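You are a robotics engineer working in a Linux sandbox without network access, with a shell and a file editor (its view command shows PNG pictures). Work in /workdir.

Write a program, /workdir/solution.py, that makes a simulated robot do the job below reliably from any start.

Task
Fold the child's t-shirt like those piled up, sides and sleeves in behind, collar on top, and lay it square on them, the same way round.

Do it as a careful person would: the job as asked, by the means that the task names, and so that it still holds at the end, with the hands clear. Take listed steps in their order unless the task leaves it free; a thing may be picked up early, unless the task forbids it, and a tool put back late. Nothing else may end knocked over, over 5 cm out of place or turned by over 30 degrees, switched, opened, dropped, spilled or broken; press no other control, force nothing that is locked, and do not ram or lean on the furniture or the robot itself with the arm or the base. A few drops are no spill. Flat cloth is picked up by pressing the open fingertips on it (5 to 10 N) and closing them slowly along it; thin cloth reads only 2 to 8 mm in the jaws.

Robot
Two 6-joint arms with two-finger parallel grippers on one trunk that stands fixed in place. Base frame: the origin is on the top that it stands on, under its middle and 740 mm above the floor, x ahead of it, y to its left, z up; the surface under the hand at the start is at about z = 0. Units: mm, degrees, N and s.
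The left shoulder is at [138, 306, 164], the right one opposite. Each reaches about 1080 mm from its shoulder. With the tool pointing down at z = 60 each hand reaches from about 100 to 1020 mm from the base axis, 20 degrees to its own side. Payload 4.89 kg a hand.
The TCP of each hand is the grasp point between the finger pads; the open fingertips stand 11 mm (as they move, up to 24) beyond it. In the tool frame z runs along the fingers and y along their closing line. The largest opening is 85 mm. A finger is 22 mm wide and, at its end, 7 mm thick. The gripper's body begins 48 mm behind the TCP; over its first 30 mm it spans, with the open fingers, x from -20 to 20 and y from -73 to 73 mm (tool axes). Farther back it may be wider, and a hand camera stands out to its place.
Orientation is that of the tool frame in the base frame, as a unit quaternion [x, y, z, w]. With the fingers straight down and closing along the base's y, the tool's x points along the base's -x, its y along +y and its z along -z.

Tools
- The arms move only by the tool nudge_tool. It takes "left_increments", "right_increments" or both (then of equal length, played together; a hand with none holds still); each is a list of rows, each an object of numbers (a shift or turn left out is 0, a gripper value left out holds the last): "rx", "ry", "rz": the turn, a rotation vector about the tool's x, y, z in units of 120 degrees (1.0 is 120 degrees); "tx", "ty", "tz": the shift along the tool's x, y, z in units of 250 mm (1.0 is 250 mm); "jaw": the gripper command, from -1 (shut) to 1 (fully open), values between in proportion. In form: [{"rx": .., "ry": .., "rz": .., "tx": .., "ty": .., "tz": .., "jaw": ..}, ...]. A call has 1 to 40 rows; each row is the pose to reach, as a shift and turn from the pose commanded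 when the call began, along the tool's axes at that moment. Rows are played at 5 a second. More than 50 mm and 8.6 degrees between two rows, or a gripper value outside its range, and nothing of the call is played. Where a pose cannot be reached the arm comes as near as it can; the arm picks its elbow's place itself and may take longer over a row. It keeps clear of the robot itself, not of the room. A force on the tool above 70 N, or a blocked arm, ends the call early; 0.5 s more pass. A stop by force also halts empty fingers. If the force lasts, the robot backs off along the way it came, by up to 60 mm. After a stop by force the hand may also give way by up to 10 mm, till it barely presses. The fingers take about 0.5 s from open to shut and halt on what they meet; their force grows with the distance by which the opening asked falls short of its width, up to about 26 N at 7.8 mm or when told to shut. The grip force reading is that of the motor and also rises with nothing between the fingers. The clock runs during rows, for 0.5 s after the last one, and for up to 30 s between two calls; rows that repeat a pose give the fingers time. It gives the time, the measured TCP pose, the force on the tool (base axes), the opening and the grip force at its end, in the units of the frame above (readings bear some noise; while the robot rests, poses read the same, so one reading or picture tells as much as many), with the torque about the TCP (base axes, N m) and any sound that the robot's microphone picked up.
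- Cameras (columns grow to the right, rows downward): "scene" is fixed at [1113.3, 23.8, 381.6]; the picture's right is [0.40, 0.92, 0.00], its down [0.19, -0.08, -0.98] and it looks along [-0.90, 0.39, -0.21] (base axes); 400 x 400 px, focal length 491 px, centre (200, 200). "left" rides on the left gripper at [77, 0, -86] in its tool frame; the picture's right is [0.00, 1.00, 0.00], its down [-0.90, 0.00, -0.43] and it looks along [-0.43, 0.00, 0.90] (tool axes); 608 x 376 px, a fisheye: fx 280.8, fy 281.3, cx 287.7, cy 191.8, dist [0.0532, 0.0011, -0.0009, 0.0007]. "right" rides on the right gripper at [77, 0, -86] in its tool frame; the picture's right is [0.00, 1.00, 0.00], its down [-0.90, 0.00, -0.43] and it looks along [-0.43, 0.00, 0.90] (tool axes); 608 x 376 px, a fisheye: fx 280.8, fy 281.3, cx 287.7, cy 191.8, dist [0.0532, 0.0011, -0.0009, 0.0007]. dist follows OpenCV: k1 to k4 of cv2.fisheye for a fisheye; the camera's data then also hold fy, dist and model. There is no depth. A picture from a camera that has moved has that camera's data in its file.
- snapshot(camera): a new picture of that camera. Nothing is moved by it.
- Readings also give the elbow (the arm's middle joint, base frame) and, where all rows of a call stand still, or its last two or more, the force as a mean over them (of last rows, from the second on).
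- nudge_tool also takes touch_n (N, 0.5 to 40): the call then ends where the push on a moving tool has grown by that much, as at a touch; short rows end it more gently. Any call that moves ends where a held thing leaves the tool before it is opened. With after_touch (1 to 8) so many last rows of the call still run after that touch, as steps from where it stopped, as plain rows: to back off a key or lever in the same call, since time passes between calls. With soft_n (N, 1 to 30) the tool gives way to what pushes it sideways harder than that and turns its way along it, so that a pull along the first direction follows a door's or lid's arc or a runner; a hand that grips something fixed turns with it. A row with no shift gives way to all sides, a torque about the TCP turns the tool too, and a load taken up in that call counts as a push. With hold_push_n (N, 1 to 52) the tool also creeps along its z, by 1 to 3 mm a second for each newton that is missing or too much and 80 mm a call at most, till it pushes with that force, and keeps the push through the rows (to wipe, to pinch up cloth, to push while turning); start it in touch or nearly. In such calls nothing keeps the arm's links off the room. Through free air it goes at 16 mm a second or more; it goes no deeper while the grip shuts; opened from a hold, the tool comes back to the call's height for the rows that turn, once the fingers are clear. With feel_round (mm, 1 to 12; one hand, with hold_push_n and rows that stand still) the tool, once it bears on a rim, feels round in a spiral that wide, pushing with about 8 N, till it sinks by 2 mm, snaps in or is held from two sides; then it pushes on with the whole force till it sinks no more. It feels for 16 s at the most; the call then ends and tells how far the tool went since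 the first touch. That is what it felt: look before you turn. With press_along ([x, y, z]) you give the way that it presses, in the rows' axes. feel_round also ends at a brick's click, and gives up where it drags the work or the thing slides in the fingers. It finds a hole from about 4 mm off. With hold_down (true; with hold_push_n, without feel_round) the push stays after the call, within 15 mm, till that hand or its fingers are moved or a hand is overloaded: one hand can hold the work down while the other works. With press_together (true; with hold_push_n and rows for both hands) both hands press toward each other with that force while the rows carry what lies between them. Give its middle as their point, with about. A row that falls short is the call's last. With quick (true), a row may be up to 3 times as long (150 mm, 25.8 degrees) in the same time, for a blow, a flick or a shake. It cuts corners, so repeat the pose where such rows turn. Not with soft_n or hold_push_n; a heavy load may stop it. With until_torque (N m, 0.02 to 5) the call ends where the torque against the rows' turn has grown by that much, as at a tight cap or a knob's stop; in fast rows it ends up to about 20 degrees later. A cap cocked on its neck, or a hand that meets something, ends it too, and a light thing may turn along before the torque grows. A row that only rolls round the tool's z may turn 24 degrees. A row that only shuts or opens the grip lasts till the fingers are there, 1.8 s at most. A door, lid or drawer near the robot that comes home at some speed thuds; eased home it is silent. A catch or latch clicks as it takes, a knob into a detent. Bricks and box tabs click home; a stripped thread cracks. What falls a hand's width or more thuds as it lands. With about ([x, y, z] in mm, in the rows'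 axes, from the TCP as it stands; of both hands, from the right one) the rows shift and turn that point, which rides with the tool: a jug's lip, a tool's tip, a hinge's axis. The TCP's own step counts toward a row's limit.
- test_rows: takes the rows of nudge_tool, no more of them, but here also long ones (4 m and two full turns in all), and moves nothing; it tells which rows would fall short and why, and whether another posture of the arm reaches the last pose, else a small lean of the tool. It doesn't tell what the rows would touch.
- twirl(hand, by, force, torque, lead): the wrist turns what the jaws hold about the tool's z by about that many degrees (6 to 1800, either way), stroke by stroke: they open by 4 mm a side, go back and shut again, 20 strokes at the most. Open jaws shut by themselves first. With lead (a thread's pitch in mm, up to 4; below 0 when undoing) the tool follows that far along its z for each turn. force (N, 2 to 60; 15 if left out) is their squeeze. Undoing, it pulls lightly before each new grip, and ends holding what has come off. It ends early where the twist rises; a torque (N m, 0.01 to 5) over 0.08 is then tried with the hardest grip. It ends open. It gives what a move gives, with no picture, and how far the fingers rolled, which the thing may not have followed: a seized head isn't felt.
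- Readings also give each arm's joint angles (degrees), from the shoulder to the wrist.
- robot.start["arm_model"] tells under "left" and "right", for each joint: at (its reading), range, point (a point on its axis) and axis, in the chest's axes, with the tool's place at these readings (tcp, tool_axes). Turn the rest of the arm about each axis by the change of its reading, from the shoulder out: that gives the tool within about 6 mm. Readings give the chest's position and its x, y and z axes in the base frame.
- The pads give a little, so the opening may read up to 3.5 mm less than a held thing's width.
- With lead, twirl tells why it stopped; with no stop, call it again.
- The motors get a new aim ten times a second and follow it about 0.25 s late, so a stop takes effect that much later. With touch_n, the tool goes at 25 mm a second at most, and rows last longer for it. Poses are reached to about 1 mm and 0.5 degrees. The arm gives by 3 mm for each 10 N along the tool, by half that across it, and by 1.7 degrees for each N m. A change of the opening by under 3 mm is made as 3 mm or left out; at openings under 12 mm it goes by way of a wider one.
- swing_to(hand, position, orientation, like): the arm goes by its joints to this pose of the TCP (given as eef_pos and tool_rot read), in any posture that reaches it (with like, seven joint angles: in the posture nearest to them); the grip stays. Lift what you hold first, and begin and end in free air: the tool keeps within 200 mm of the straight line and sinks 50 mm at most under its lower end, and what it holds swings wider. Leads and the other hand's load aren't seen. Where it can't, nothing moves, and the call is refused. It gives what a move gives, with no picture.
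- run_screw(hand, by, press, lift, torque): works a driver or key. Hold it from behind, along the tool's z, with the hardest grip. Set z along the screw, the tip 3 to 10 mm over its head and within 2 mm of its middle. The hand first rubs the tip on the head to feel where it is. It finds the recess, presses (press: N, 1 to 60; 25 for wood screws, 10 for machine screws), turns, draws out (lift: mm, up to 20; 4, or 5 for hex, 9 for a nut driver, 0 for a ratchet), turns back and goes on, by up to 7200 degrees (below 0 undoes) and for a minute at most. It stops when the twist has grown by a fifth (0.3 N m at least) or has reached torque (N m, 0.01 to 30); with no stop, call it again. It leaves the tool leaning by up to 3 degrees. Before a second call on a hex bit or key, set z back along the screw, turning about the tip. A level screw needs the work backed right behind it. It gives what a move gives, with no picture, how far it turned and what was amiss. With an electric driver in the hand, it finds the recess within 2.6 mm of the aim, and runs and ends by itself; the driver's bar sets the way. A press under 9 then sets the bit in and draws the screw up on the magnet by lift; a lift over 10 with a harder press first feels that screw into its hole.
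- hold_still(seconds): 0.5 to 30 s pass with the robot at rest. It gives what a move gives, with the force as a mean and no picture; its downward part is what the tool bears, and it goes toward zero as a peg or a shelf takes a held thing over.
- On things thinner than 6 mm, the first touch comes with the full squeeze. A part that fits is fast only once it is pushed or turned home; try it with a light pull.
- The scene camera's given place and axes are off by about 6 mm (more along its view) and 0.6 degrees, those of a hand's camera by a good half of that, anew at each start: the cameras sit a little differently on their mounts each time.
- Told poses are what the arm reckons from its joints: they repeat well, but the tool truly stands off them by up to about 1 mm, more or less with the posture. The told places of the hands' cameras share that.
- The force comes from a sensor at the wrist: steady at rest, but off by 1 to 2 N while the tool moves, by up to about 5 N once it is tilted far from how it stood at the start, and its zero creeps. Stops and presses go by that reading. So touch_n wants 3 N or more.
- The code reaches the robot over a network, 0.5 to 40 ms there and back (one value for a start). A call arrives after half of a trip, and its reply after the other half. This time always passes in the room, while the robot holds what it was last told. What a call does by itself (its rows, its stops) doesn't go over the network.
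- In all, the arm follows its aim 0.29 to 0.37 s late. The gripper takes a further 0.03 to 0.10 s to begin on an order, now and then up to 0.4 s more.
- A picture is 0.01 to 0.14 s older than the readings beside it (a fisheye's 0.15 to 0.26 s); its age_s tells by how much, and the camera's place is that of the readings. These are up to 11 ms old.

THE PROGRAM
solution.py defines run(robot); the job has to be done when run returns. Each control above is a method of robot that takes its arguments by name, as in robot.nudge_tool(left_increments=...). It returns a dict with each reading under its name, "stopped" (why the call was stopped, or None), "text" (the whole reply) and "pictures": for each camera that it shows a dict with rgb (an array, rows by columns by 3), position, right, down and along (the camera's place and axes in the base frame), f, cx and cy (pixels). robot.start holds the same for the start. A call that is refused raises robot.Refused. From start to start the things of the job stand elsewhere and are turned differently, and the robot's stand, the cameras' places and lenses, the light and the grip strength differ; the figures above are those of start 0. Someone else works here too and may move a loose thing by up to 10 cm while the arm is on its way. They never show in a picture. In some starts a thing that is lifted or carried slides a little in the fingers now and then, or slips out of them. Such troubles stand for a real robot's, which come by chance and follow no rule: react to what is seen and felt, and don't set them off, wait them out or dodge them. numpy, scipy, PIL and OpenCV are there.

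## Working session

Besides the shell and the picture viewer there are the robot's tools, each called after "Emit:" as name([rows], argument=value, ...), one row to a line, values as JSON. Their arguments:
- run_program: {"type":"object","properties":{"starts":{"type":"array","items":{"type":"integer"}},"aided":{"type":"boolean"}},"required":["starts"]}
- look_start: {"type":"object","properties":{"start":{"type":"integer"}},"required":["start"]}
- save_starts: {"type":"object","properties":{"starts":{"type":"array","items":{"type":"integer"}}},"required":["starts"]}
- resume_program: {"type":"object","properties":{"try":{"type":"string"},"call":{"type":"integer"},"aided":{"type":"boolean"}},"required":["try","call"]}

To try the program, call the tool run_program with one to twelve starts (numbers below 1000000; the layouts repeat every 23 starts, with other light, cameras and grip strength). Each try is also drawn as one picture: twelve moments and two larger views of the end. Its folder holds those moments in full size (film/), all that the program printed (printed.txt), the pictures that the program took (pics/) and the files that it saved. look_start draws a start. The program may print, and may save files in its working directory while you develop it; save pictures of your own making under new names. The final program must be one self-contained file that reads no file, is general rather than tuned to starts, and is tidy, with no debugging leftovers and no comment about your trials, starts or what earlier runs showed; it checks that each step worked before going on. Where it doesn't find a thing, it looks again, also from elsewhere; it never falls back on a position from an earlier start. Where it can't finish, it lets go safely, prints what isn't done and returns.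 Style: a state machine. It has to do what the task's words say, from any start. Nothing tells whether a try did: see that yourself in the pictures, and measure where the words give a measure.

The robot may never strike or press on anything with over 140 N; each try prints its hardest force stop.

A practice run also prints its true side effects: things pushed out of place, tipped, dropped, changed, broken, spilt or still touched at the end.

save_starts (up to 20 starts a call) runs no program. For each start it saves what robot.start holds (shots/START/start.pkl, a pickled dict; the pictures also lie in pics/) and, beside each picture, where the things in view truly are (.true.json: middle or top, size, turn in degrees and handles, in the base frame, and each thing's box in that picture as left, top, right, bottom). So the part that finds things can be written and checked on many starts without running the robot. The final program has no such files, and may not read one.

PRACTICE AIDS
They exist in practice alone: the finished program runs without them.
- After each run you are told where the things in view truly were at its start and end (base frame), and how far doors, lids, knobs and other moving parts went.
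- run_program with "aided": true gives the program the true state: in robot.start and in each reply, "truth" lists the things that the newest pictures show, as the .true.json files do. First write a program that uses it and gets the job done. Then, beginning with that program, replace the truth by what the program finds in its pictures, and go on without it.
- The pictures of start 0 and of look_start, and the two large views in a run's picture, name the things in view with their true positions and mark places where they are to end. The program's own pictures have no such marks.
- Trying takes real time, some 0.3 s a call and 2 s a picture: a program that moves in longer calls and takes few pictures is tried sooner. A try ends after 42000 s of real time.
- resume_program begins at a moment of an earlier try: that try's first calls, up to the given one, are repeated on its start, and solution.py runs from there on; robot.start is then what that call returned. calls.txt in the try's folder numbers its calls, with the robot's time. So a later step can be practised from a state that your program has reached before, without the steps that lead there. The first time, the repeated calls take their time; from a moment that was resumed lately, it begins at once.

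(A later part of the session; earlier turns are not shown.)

View /workdir/view/ov0.png

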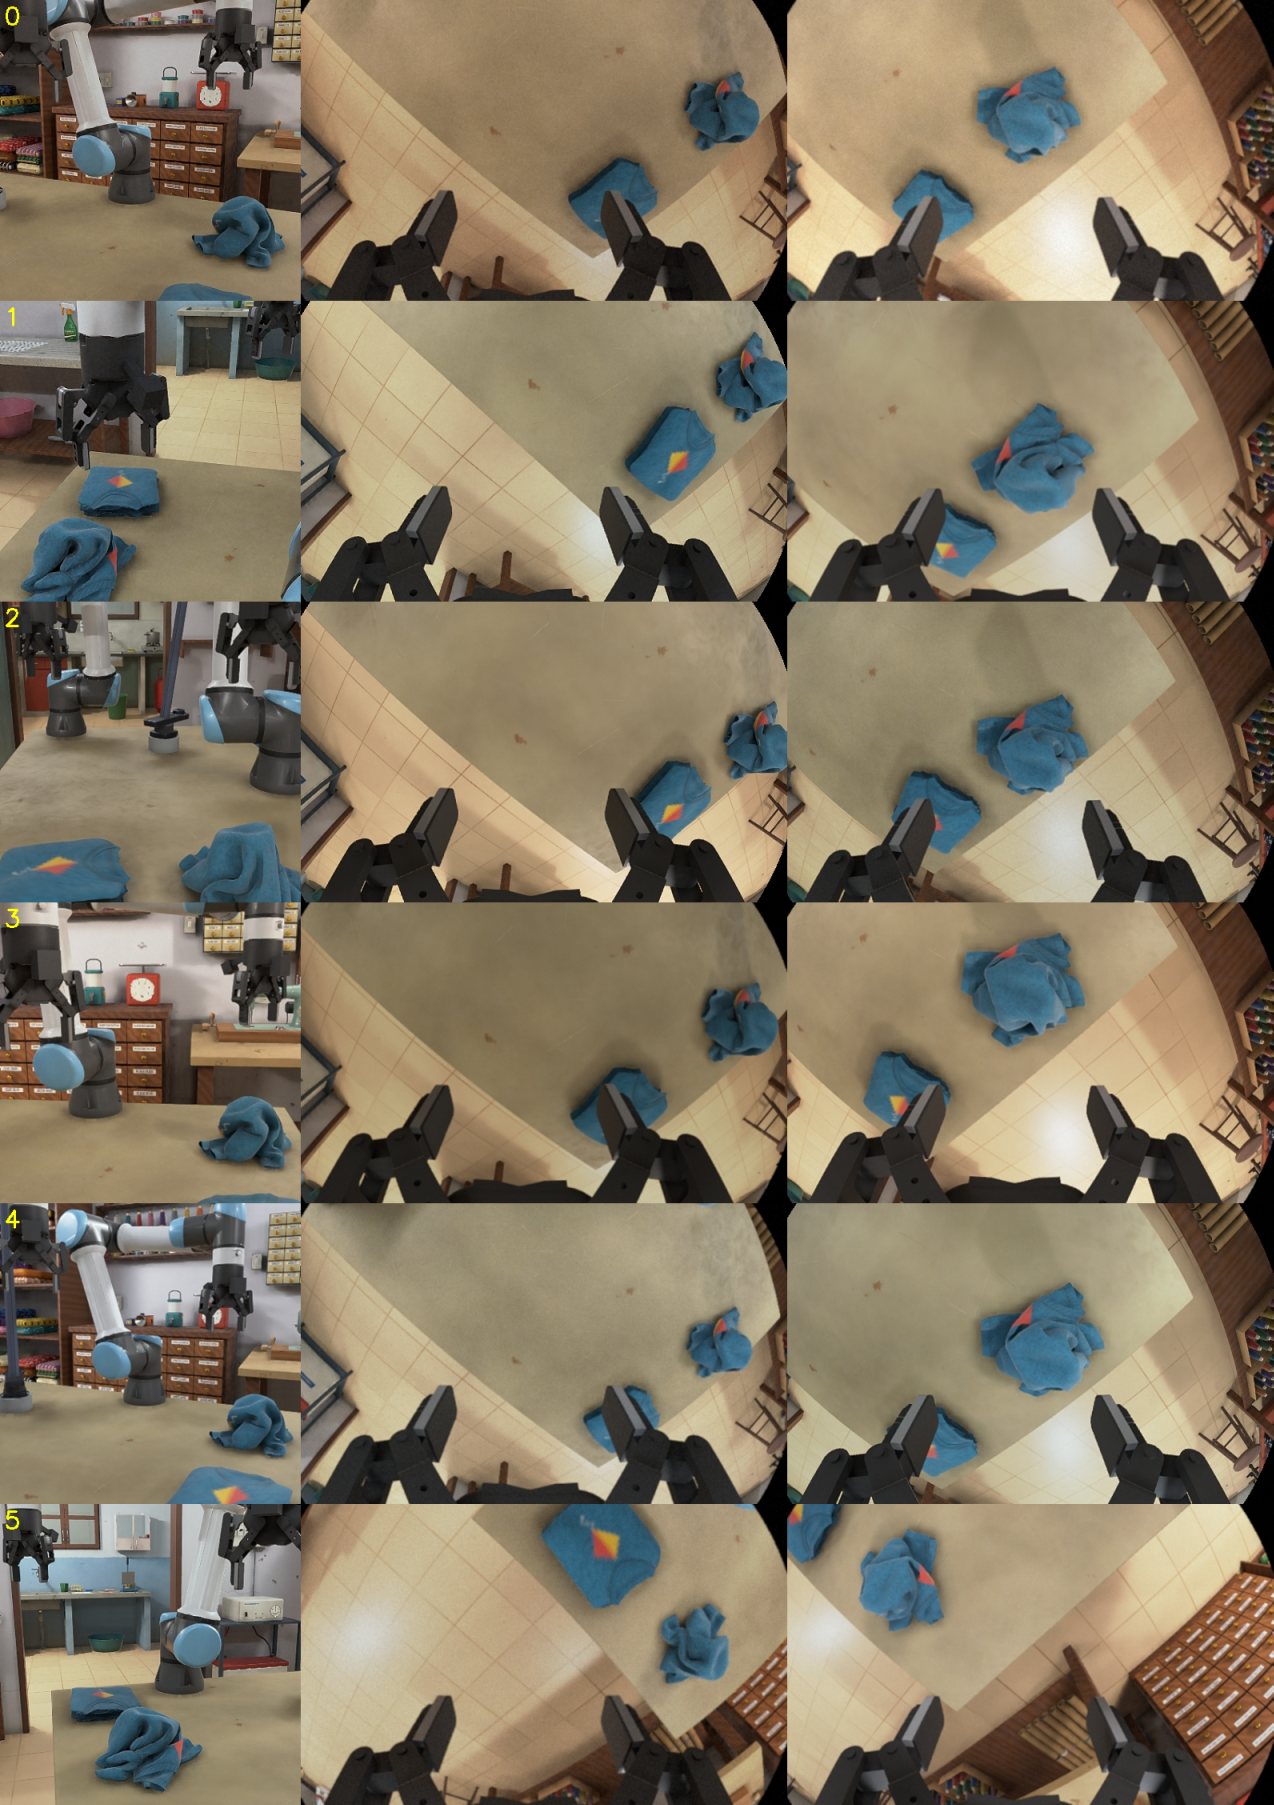

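View /workdir/view/ov1.png

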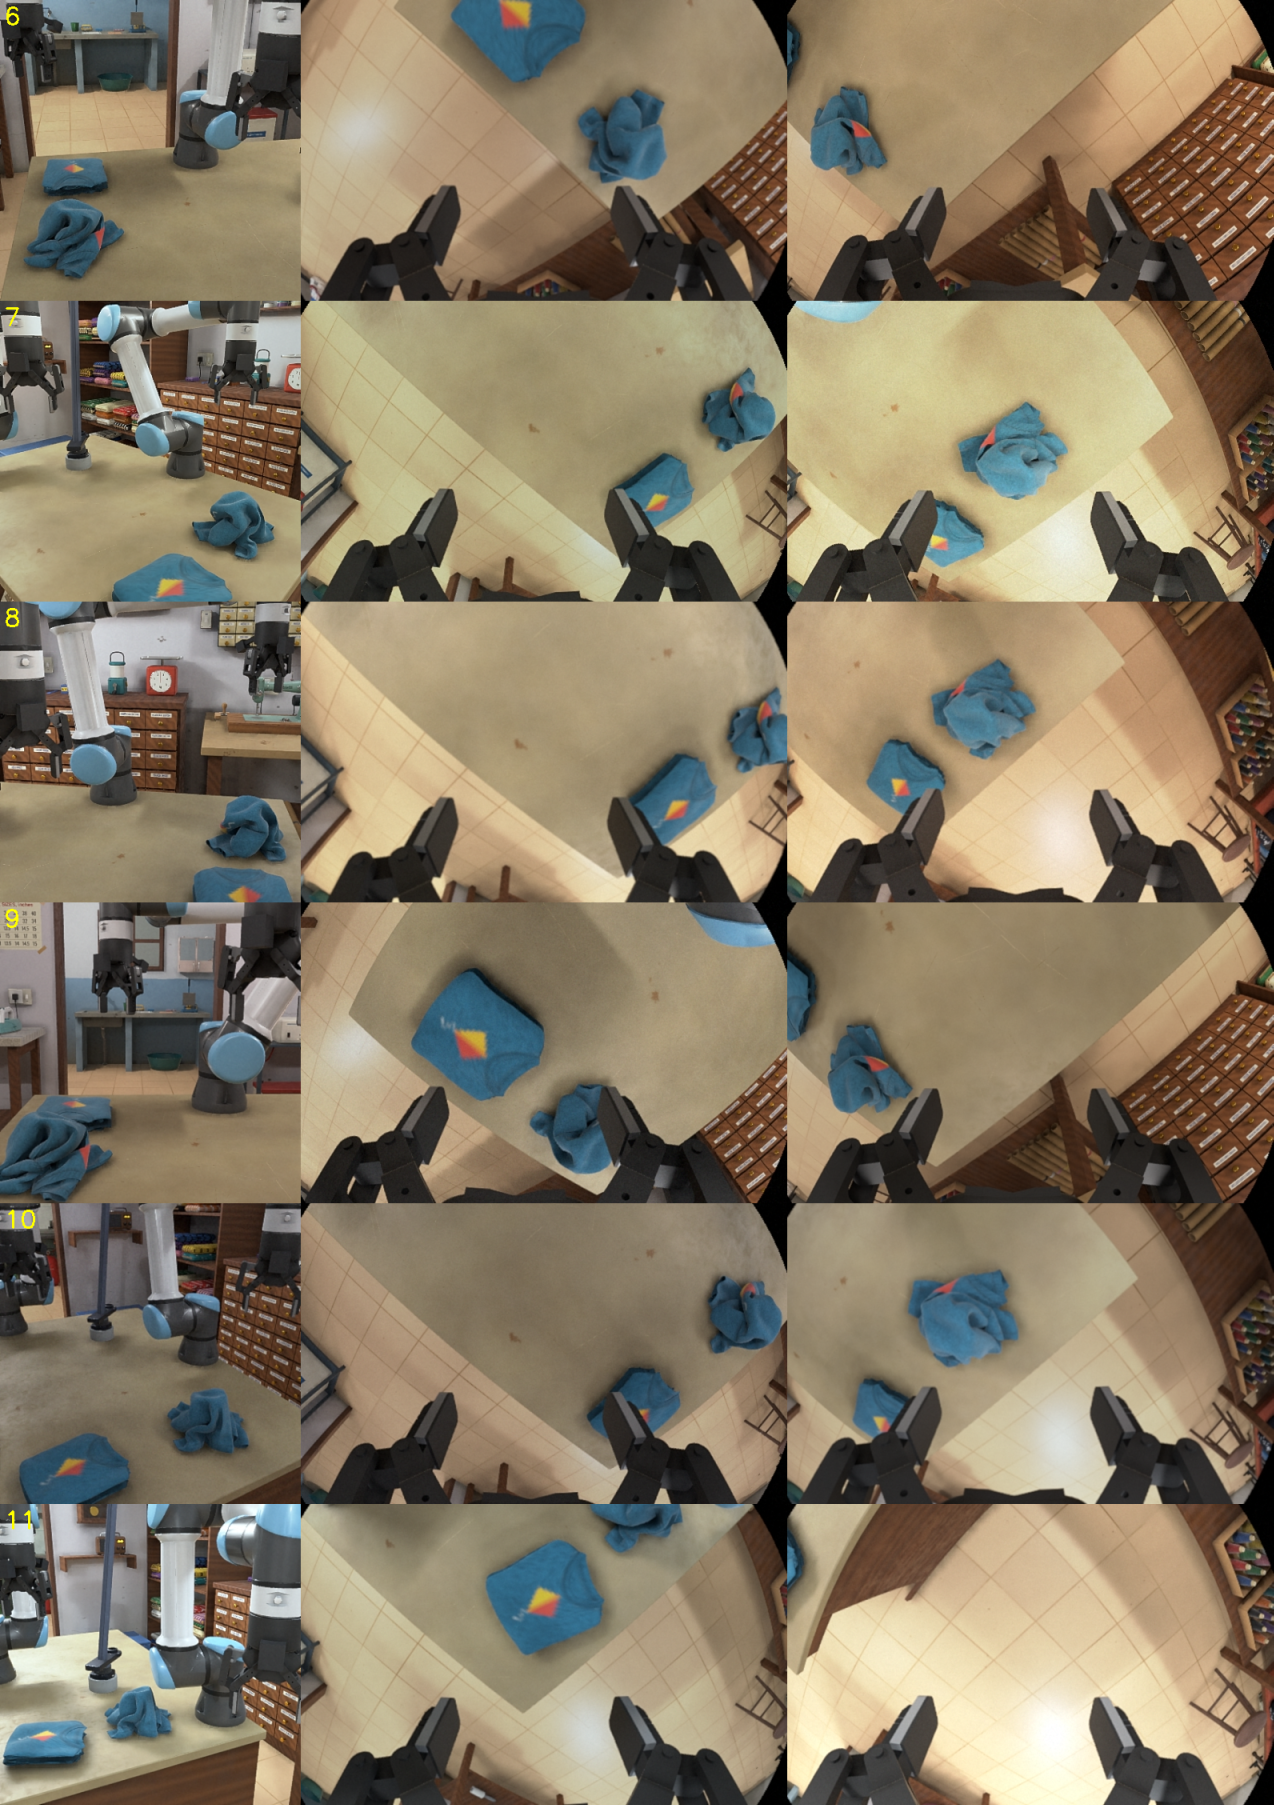

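View /workdir/view/ov2.png

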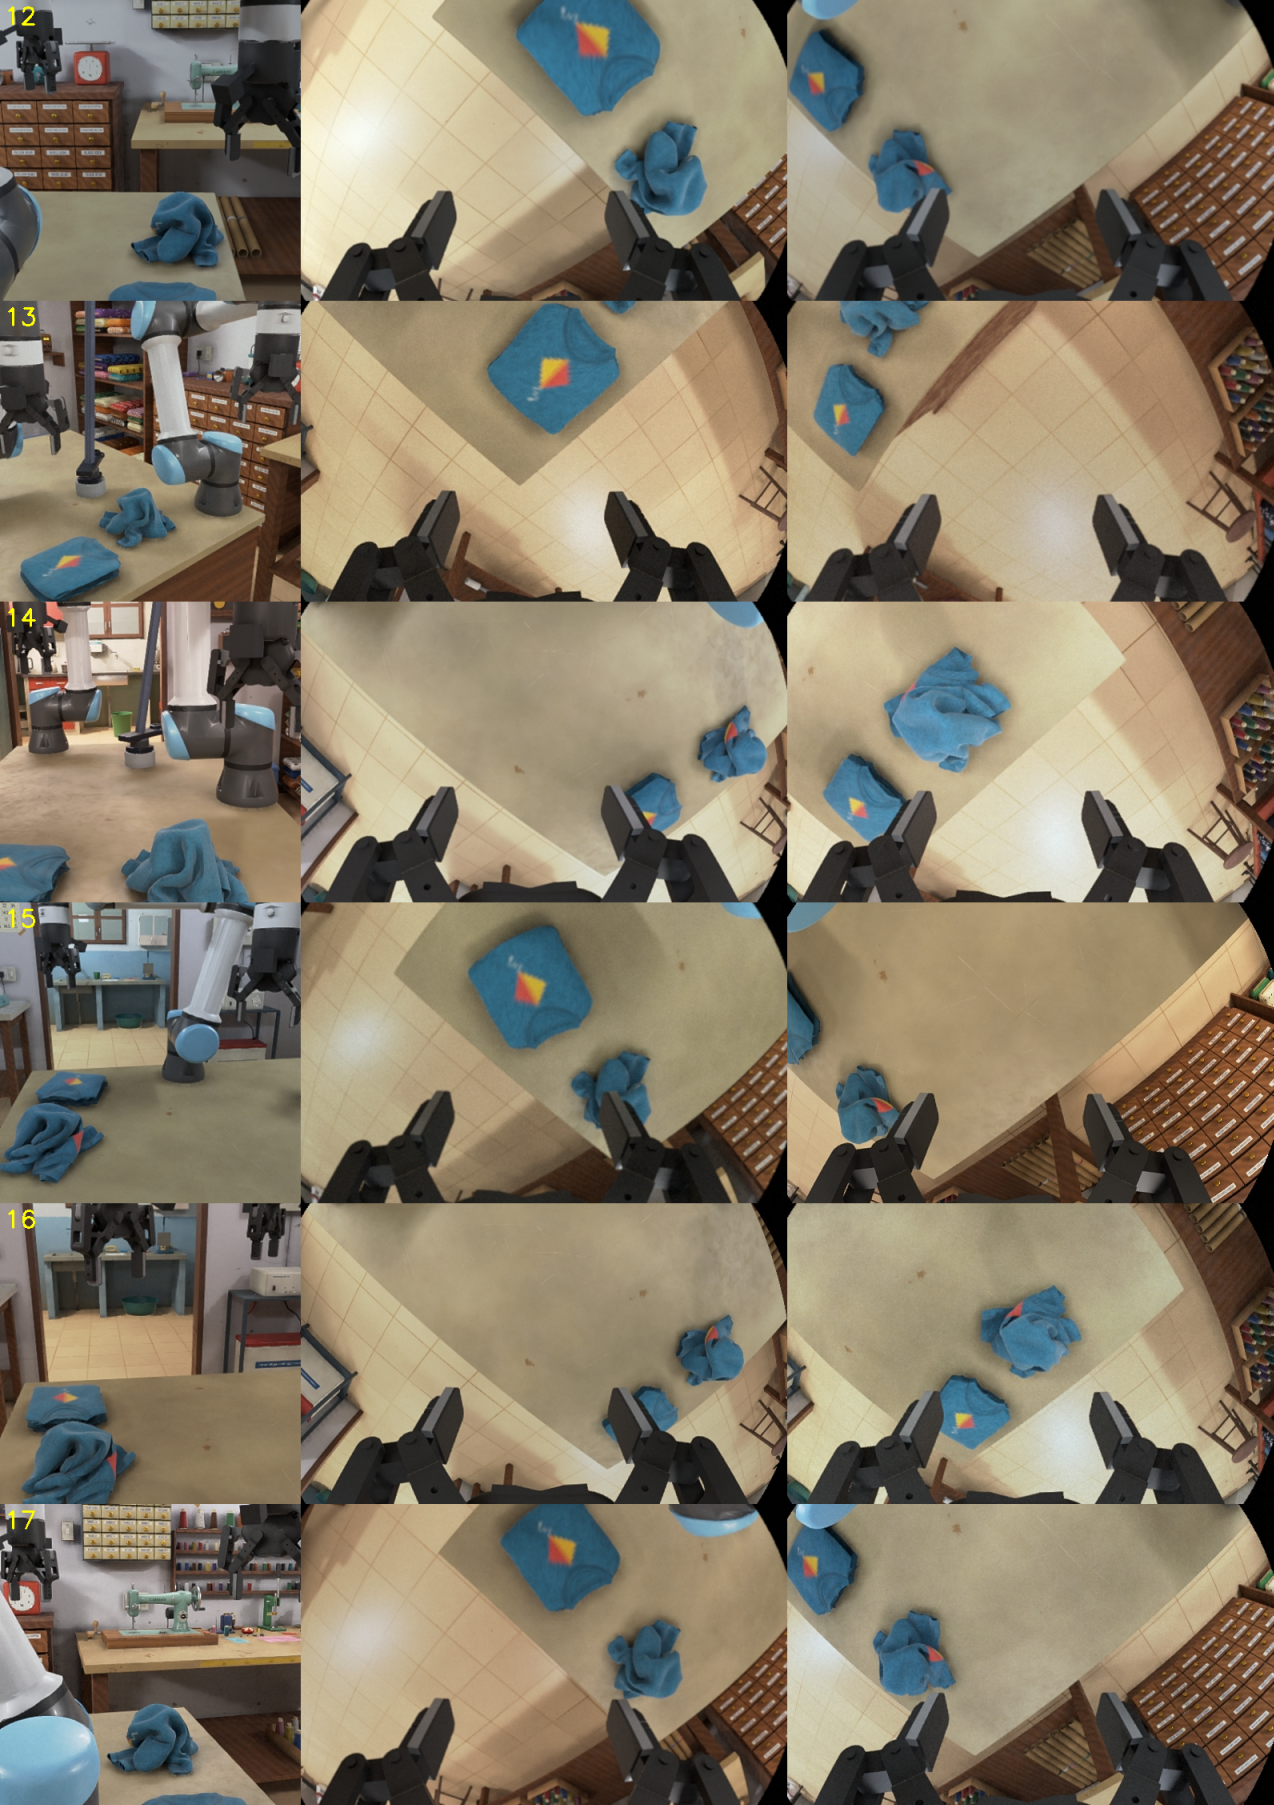

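View /workdir/view/ov3.png

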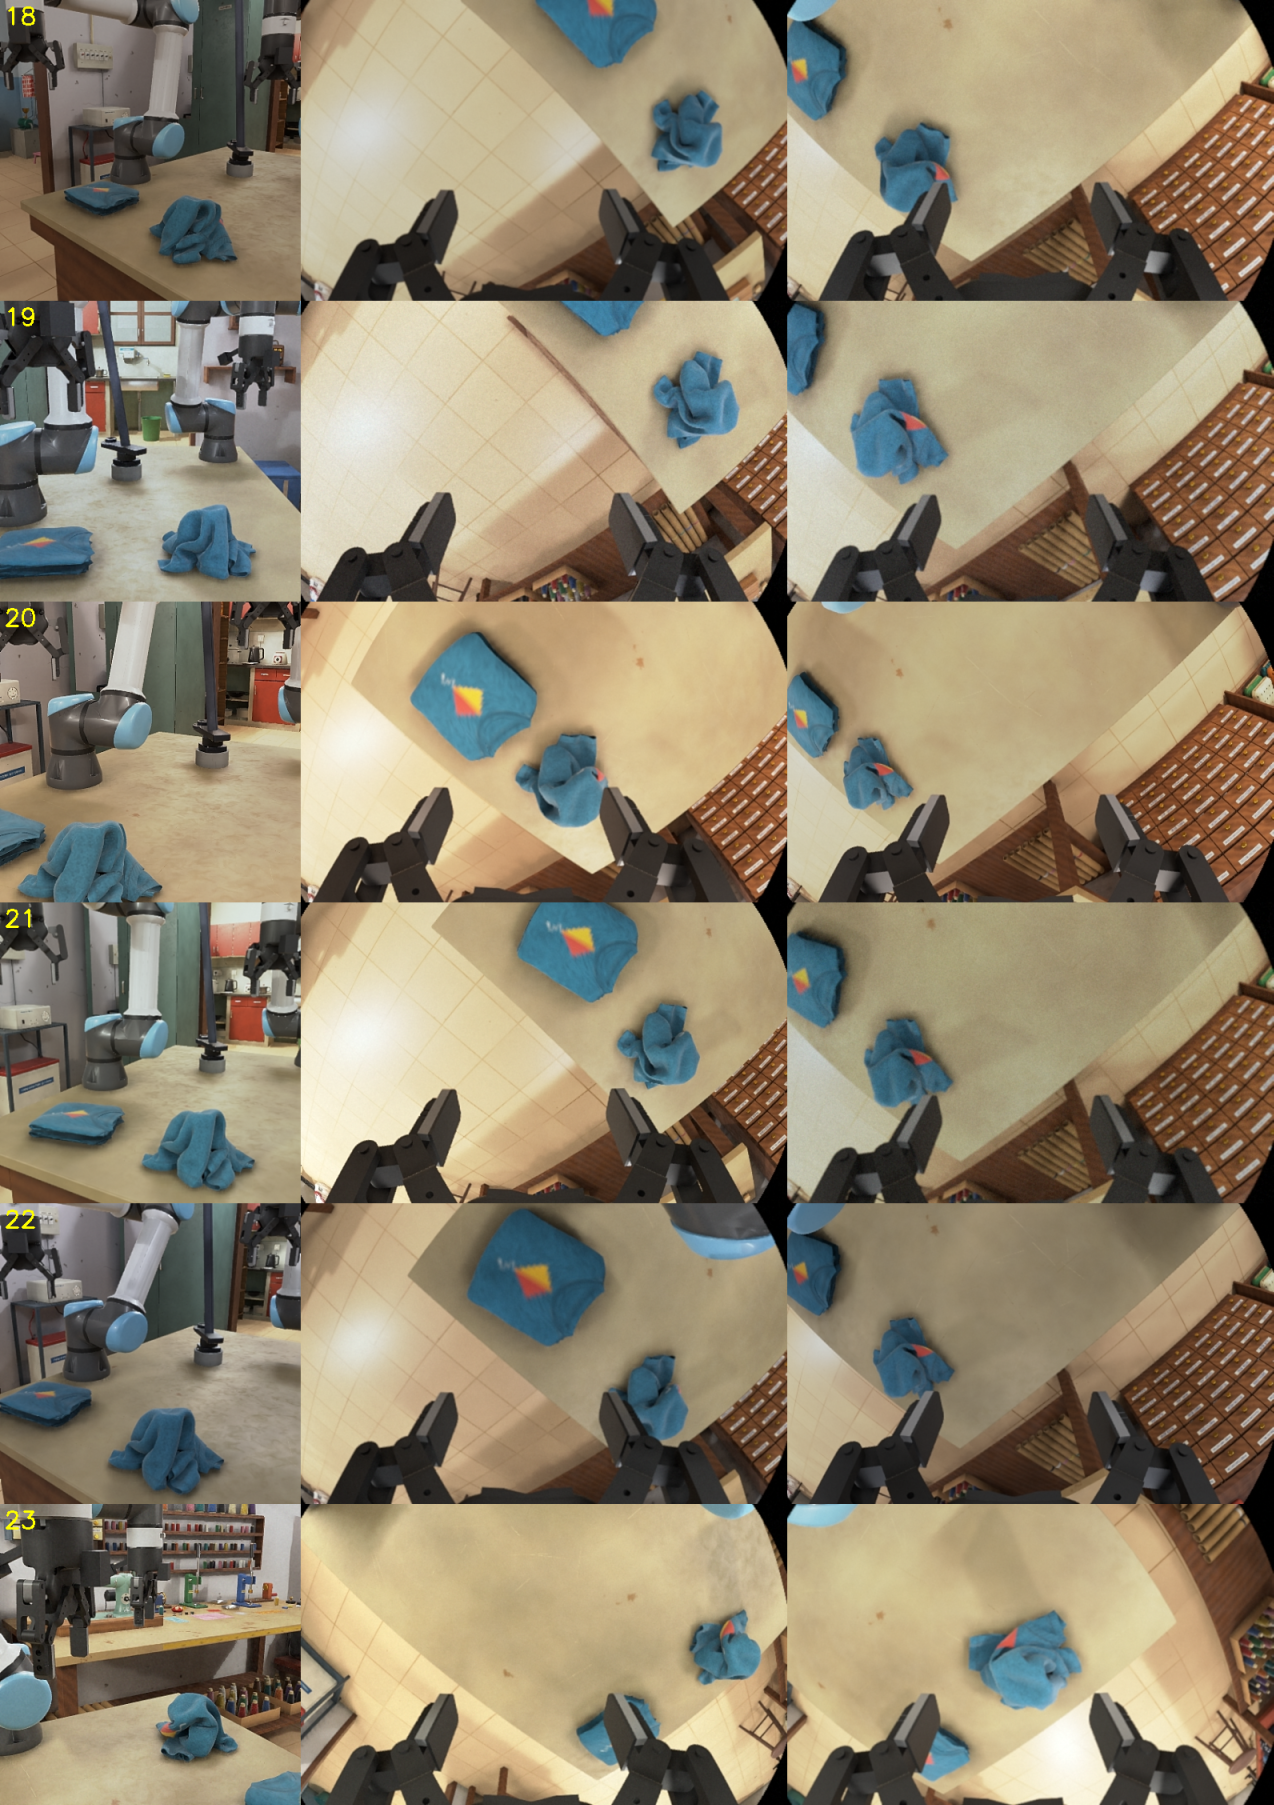

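```bash
cd /workdir; python3 - <<'E'
import pkgutil
print([m.name for m in pkgutil.iter_modules() if 'site-packages' in str(m.module_finder) or 'dist-packages' in str(m.module_finder)])
import sys; print(sys.version)
E
cat > dev/base.py <<'E'
import math, time, pickle
import cv2
import numpy as np
from scipy.spatial.transform import Rotation as Rot, Slerp

HANDS = ("left", "right")
OTHER = {"left": "right", "right": "left"}
UP = np.array([0., 0., 1.])

def unit(v):
    v = np.asarray(v, float)
    return v / max(np.linalg.norm(v), 1e-9)

def frame(z, y):
    z = unit(z); y = unit(np.asarray(y, float) - z * np.dot(y, z))
    return Rot.from_matrix(np.column_stack([np.cross(y, z), y, z]))

def down(yaw=0., pitch=0.):
    """fingers down; yaw 0: camera on the robot's side. pitch>0: fingers swing toward heading yaw"""
    return Rot.from_euler("z", yaw, degrees=True) * Rot.from_euler("y", -pitch, degrees=True) * Rot.from_quat([0, 1, 0, 0])

class Cam:
    def __init__(s, p):
        s.rgb = np.asarray(p["rgb"]); s.pos = np.array(p["position"], float)
        s.R = np.array([p["right"], p["down"], p["along"]], float)
        s.fx = p["f"]; s.fy = p.get("fy", p["f"]); s.cx = p["cx"]; s.cy = p["cy"]
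        s.k = np.array(p["dist"], float) if p.get("model") == "fisheye" else None
    def project(s, P):
        q = (np.asarray(P, float) - s.pos) @ s.R.T
        if s.k is None:
            z = np.where(q[..., 2] > 1, q[..., 2], 1e-6)
            return np.stack([s.cx + s.fx * q[..., 0] / z, s.cy + s.fy * q[..., 1] / z], -1)
        r = np.hypot(q[..., 0], q[..., 1]) + 1e-9
        t = np.arctan2(r, q[..., 2]); t2 = t * t
        d = t * (1 + t2 * (s.k[0] + t2 * (s.k[1] + t2 * (s.k[2] + t2 * s.k[3])))) / r
        return np.stack([s.cx + s.fx * q[..., 0] * d, s.cy + s.fy * q[..., 1] * d], -1)
    def rays(s, uv):
        uv = np.asarray(uv, float)
        x = (uv[..., 0] - s.cx) / s.fx; y = (uv[..., 1] - s.cy) / s.fy
        d = np.hypot(x, y) + 1e-9
        if s.k is None: t = np.arctan(d)
        else:
            t = d.copy()
            for _ in range(8):
                t2 = t * t
                t = d / (1 + t2 * (s.k[0] + t2 * (s.k[1] + t2 * (s.k[2] + t2 * s.k[3]))))
        return np.stack([x / d * np.sin(t), y / d * np.sin(t), np.cos(t)], -1) @ s.R
    def on_plane(s, uv, z=0.):
        r = s.rays(uv)
        return s.pos + r * ((z - s.pos[2]) / r[..., 2:3])
    def top(s, x0, x1, y0, y1, res=2., z=0.):
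        X, Y = np.meshgrid(np.arange(x0, x1, res), np.arange(y0, y1, res), indexing="ij")
        uv = s.project(np.stack([X, Y, np.full_like(X, z)], -1)).astype(np.float32)
        return cv2.remap(s.rgb, uv[..., 0], uv[..., 1], cv2.INTER_LINEAR)

class Bot:
    def __init__(s, robot):
        s.robot = robot; s.last = robot.start; s.log = []
        s.cmd = {h: s.pose(h) for h in HANDS}
    def pose(s, h):
        return np.array(s.last[h + "_eef_pos"], float), Rot.from_quat(s.last[h + "_tool_rot"])
    def note(s, r, tag=""):
        s.last = r
        print("%-10s t=%.1f real=%.0f" % (tag, r["clock"], time.time() - T0), r["stopped"] or "", *["| %s %s w%.1f g%.0f F%s" % (h[0], r[h + "_eef_pos"], r[h + "_width"], r[h + "_grip_force"], r[h + "_contact_force"]) for h in HANDS], flush=True)
    def play(s, paths, tag="", **kw):
        """paths: hand -> list of (pos, rot, jaw or None)"""
        n = max(len(p) for p in paths.values())
        paths = {h: list(p) + [p[-1]] * (n - len(p)) for h, p in paths.items()}
        for i in range(0, n, 40):
            args = {}
            for h, path in paths.items():
                p0, r0 = s.cmd[h]; rows = []
                for p, r, j in path[i:i + 40]:
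                    t = r0.inv().apply(np.asarray(p, float) - p0) / 250; v = (r0.inv() * r).as_rotvec(degrees=True) / 120
                    row = dict(zip(("tx", "ty", "tz", "rx", "ry", "rz"), map(float, (*t, *v))))
                    if j is not None: row["jaw"] = float(np.clip(j / 42.5 - 1, -1, 1))
                    rows.append(row)
                args[h + "_increments"] = rows
            r = s.robot.nudge_tool(**args, **kw)
            s.note(r, tag)
            for h, path in paths.items():
                p, rr, _ = path[i:i + 40][-1]
                m = s.pose(h)
                if r["stopped"] or "hold_push_n" in kw or np.linalg.norm(m[0] - p) > 4: s.cmd[h] = m
                else: s.cmd[h] = (np.array(p, float), rr)
            if r["stopped"]: break
        return r
    def line(s, a, b, n):
        sl = Slerp([0, 1], Rot.concatenate([a[1], b[1]]))
        return [(a[0] + (np.asarray(b[0], float) - a[0]) * k / n, sl(k / n)) for k in range(1, n + 1)]
    def move(s, step=45., turn=8., tag="", jaw=None, opts={}, **goals):
        """goals: hand = (pos, rot) or list of them"""
        goals = {h: g if isinstance(g, list) else [g] for h, g in goals.items()}
        paths = {h: [] for h in goals}; cur = {h: s.cmd[h] for h in goals}
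        for k in range(max(len(g) for g in goals.values())):
            nxt = {}
            for h, g in goals.items():
                p, r = g[min(k, len(g) - 1)]
                nxt[h] = (np.array(cur[h][0] if p is None else p, float), cur[h][1] if r is None else r)
            n = max(max(np.linalg.norm(nxt[h][0] - cur[h][0]) / step, np.degrees((cur[h][1].inv() * nxt[h][1]).magnitude()) / turn) for h in goals)
            n = max(1, math.ceil(n))
            for h in goals:
                j = jaw.get(h) if isinstance(jaw, dict) else jaw
                paths[h] += [(p, r, j) for p, r in s.line(cur[h], nxt[h], n)]
            cur = nxt
        return s.play(paths, tag, **opts)
    def jaws(s, rows=1, tag="jaws", opts={}, **w):
        paths = {}
        for h, v in w.items():
            w0 = s.last[h + "_width"]
            paths[h] = [(*s.cmd[h], w0 + (v - w0) * k / rows) for k in range(1, rows + 1)]
        return s.play(paths, tag, **opts)
    def snap(s, cam, tag=""):
        t = time.time()
        r = s.robot.snapshot(camera=cam)
        p = r["pictures"][cam]
        s.log.append((tag, cam, dict(p), r.get("truth"), {k: v for k, v in s.last.items() if k not in ("pictures", "arm_model")}))
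        print("snap", len(s.log) - 1, cam, tag, "%.1fs" % (time.time() - t), flush=True)
        return Cam(p)
    def save(s):
        pickle.dump(s.log, open("log.pkl", "wb"))
T0 = time.time()
E
cat > dev/mk.sh <<'E'
#!/bin/bash
cat /workdir/dev/base.py "$@" > /workdir/solution.py
E
chmod +x dev/mk.sh
cat > dev/e1.py <<'E'
import os
def run(robot):
    print(os.getcwd(), os.listdir('.'))
    b = Bot(robot)
    print(robot.start.get("truth"))
    b.move(left=((400, 400, 480), down(0, -10)), right=((400, -250, 480), down(0, -10)))
    print(b.last.keys(), b.last["pictures"].keys()); print(b.last["text"])
    b.snap("left"); b.snap("right")
    b.move(left=((474, 533, 150), down(0)))
    b.move(left=((474, 533, 70), down(0)), step=20)
    b.jaws(left=0, rows=4)
    b.move(left=[((474, 533, 400), down(0)), ((500, 100, 560), down(0))], right=((450, -350, 300), down(80, 70)))
    b.snap("right"); b.snap("scene"); b.snap("left")
    r = robot.hold_still(seconds=2); b.note(r)
    print(r["text"])
    b.snap("right")
    b.save()
E
dev/mk.sh dev/e1.py
```

```text
['OpenGL', 'PIL', 'absl', 'etils', 'fsspec', 'glfw', 'importlib_resources', 'mujoco', 'numpy', 'scipy', 'typing_extensions', 'zipp']
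3.13.15 (main, Aug  5 2026, 12:25:43) [GCC 15.3.0]
```

Emit:
run_program(starts=[0], aided=true)

```text
start 0: the program ran to its end; ended at 31 s after 12 calls; force stops 0; side effects: child tee is still touched; picture: runs/004_start0/film.png
truly, at the start (base frame, mm): small t-shirt middle [474.0, 533.0, 32.0], its own corners (two of the hem, then the upper outer ends) [[561.0, 481.0, 6.0], [511.0, 555.0, 2.0], [479.0, 635.0, 3.0], [428.0, 444.0, 1.0]], the middle of its top edge [380.0, 583.0, 9.0], 23% lying open; folded t-shirt middle [708.0, 291.0, 30.0], turned 42.0 degrees
truly, at the end (base frame, mm): small t-shirt middle [502.0, 95.0, 466.0], its own corners (two of the hem, then the upper outer ends) [[600.0, 96.0, 416.0], [540.0, 124.0, 463.0], [435.0, 120.0, 352.0], [528.0, 57.0, 341.0]], the middle of its top edge [500.0, 98.0, 376.0], 15% lying open
 z of", "right joints allow a turn about the tool's z of", 'chest position', 'chest axes', 'truth', 'pictures']) dict_keys([])
clock: 2.5
left_eef_pos: [400.1, 399.6, 480.0]
left_tool_rot: [-0.001, 0.996, 0.001, -0.085]
left_contact_force: [-0.5, -0.1, -0.1]
left_moment: [-0.02, -0.06, 0.0]
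left_width: 85.2
left_grip_force: 0.1
left_joint angles: [-17.4, -13.6, 0.0, 79.9, 57.0, 93.0, -17.1]
left_elbow: [-32.9, 382.9, 577.0]
right_eef_pos: [399.5, -250.1, 480.1]
right_tool_rot: [0.001, 0.996, 0.001, -0.086]
right_contact_force: [0.1, -0.1, 0.1]
right_moment: [0.01, 0.02, -0.01]
right_width: 85.2
right_grip_force: 0.0
right_joint angles: [5.3, -8.9, 0.0, 76.1, 57.5, 89.0, 5.3]
right_elbow: [-6.2, -419.2, 583.8]
left joints allow a turn about the tool's z of: [150.0, -190.0]
right joints allow a turn about the tool's z of: [170.0, -180.0]
chest position: [0.0, -0.0, 164.0]
chest axes: [[1.0, -0.0001, 0.0], [0.0001, 1.0, 0.0], [0.0, 0.0, 1.0]]
snap 0 left  3.2s
snap 1 right  2.5s
           t=5.1 real=16  | l [474.2, 533.0, 150.8] w85.2 g0 F[0.4, -0.1, 0.1] | r [400.0, -250.0, 480.1] w85.2 g0 F[-0.3, 0.3, 0.0]
           t=6.6 real=28  | l [474.4, 532.5, 70.1] w85.2 g0 F[0.2, 0.1, 0.3] | r [400.0, -250.0, 480.0] w85.2 g0 F[-0.1, 0.2, 0.0]
jaws       t=23.1 real=287  | l [474.4, 532.6, 69.9] w7.2 g14 F[0.1, 0.0, 0.4] | r [400.0, -250.0, 480.0] w85.2 g0 F[-0.1, 0.3, 0.0]
           t=28.8 real=397  | l [499.8, 99.4, 559.6] w7.2 g14 F[-0.1, 0.3, 0.1] | r [450.0, -350.6, 300.1] w85.2 g0 F[-0.4, -0.8, 2.5]
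snap 2 right  3.8s
snap 3 scene  1.2s
snap 4 left  2.3s
           t=31.3 real=455  | l [500.2, 99.4, 559.5] w7.2 g14 F[0.1, 0.5, -0.3] | r [450.0, -350.3, 300.0] w85.2 g0 F[-0.3, -0.8, 2.3]
clock: 31.3
left_eef_pos: [500.2, 99.4, 559.5]
left_tool_rot: [-0.002, 1.0, 0.003, -0.001]
left_contact_force: [0.1, 0.5, -0.3]
left_mean force: [-0.02, 0.48, -0.2]
left_moment: [-0.09, 0.02, -0.01]
left_width: 7.2
left_grip_force: 14.1
left_joint angles: [21.9, 14.9, 0.0, 39.6, 54.3, 90.2, 22.1]
left_elbow: [159.0, 373.0, 574.9]
right_eef_pos: [450.0, -350.3, 300.0]
right_tool_rot: [-0.524, 0.629, 0.369, 0.44]
right_contact_force: [-0.3, -0.8, 2.3]
right_mean force: [-0.38, -0.87, 2.33]
right_moment: [-0.32, 0.01, 0.05]
right_width: 85.2
right_grip_force: 0.0
right_joint angles: [-44.4, -9.6, 0.0, 116.9, 50.1, 38.9, -153.2]
right_elbow: [13.9, -365.8, 583.1]
chest position: [0.0, -0.0, 164.0]
chest axes: [[1.0, 0.0, 0.0], [0.0, 1.0, 0.0], [0.0, 0.0, 1.0]]
snap 5 right  2.2s
```

```bash
cd /workdir; ls -R runs/004_start0; cat runs/004_start0/calls.txt | cut -c1-300; head -c 1500 runs/004_start0/printed.txt; python3 -c "import mujoco; print(mujoco.__version__)"; lscpu | head -20
```

```text
runs/004_start0:
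calls.txt
film
film.png
log.pkl
pics
printed.txt
solution.py

runs/004_start0/film:
00_0s.png
01_0s.png
02_5s.png
03_5s.png
04_23s.png
05_23s.png
06_29s.png
07_29s.png
08_29s.png
09_29s.png
10_31s.png
11_31s.png

runs/004_start0/pics:
000_left.json
000_left.png
000_right.json
000_right.png
000_scene.json
000_scene.png
002_left.json
002_left.png
003_right.json
003_right.png
011_right.json
011_right.png
012_scene.json
012_scene.png
013_left.json
013_left.png
015_right.json
015_right.png
1 2.5 s nudge_tool
2 2.5 s snapshot
3 2.6 s snapshot
4 5.1 s nudge_tool
5 6.6 s nudge_tool
6 23.1 s nudge_tool
7 28.8 s nudge_tool
8 28.8 s snapshot
9 28.8 s snapshot
10 28.8 s snapshot
11 31.3 s hold_still
12 31.3 s snapshot
/workdir/runs/004_start0 ['.link', 'solution.py', 'printed.txt', 'pics']
[{'name': 'small t-shirt', 'centre': [474.0, 533.0, 32.0], 'corners': [[491.0, 638.0, 14.0], [375.0, 580.0, 2.0], [425.0, 432.0, 11.0], [580.0, 506.0, 5.0]], 'top_z': 108.0, 'own_corners': [[561.0, 481.0, 6.0], [511.0, 555.0, 2.0], [479.0, 635.0, 3.0], [428.0, 444.0, 1.0]], 'lies_open': 0.23, 'neck': [380.0, 583.0, 9.0]}, {'name': 'folded t-shirt', 'centre': [708.0, 291.0, 30.0], 'size': [180.0, 199.0, 20.0], 'yaw': 42.0, 'tilt': 0, 'foot_top_z': [20.0, 41.0]}]
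           t=2.5 real=5  | l [400.1, 399.6, 480.0] w85.2 g0 F[-0.5, -0.1, -0.1] | r [399.5, -250.1, 480.1] w85.2 g0 F[0.1, -0.1, 0.1]
dict_keys(['stopped', 'text', 'clock', 'left_eef_pos', 'left_tool_rot', 'left_contact_force', 'left_moment', 'left_width', 'left_grip_force', 'left_joint angles', 'left_elbow', 'right_eef_pos', 'right_tool_rot', 'right_contact_force', 'right_moment', 'right_width', 'right_grip_force', 'right_joint angles', 'right_elbow', "left joints allow a turn about the tool's z of", "right joints allow a turn about the tool's z of", 'chest position', 'chest axes', 'truth', 'pictures']) dict_keys([])
clock: 2.5
left_eef_pos: [400.1, 399.6, 480.0]
left_tool_rot: [-0.001, 0.996, 0.001, -0.085]
left_contact_force: [-0.5, -0.1, -0.1]
left_moment: [-0.02, -0.06, 0.0]
left_width: 85.2
left_grip_force: 0.1
left_joint angles: [-17.4, -13.6, 0.0, 79.9, 57.0, 93.0, -17.1]
left_elbow: [-32.9, 382.9, 577.0]
right_eef_pos: [399.5, -250.1, 4803.10.0bash: lscpu: command not found
```

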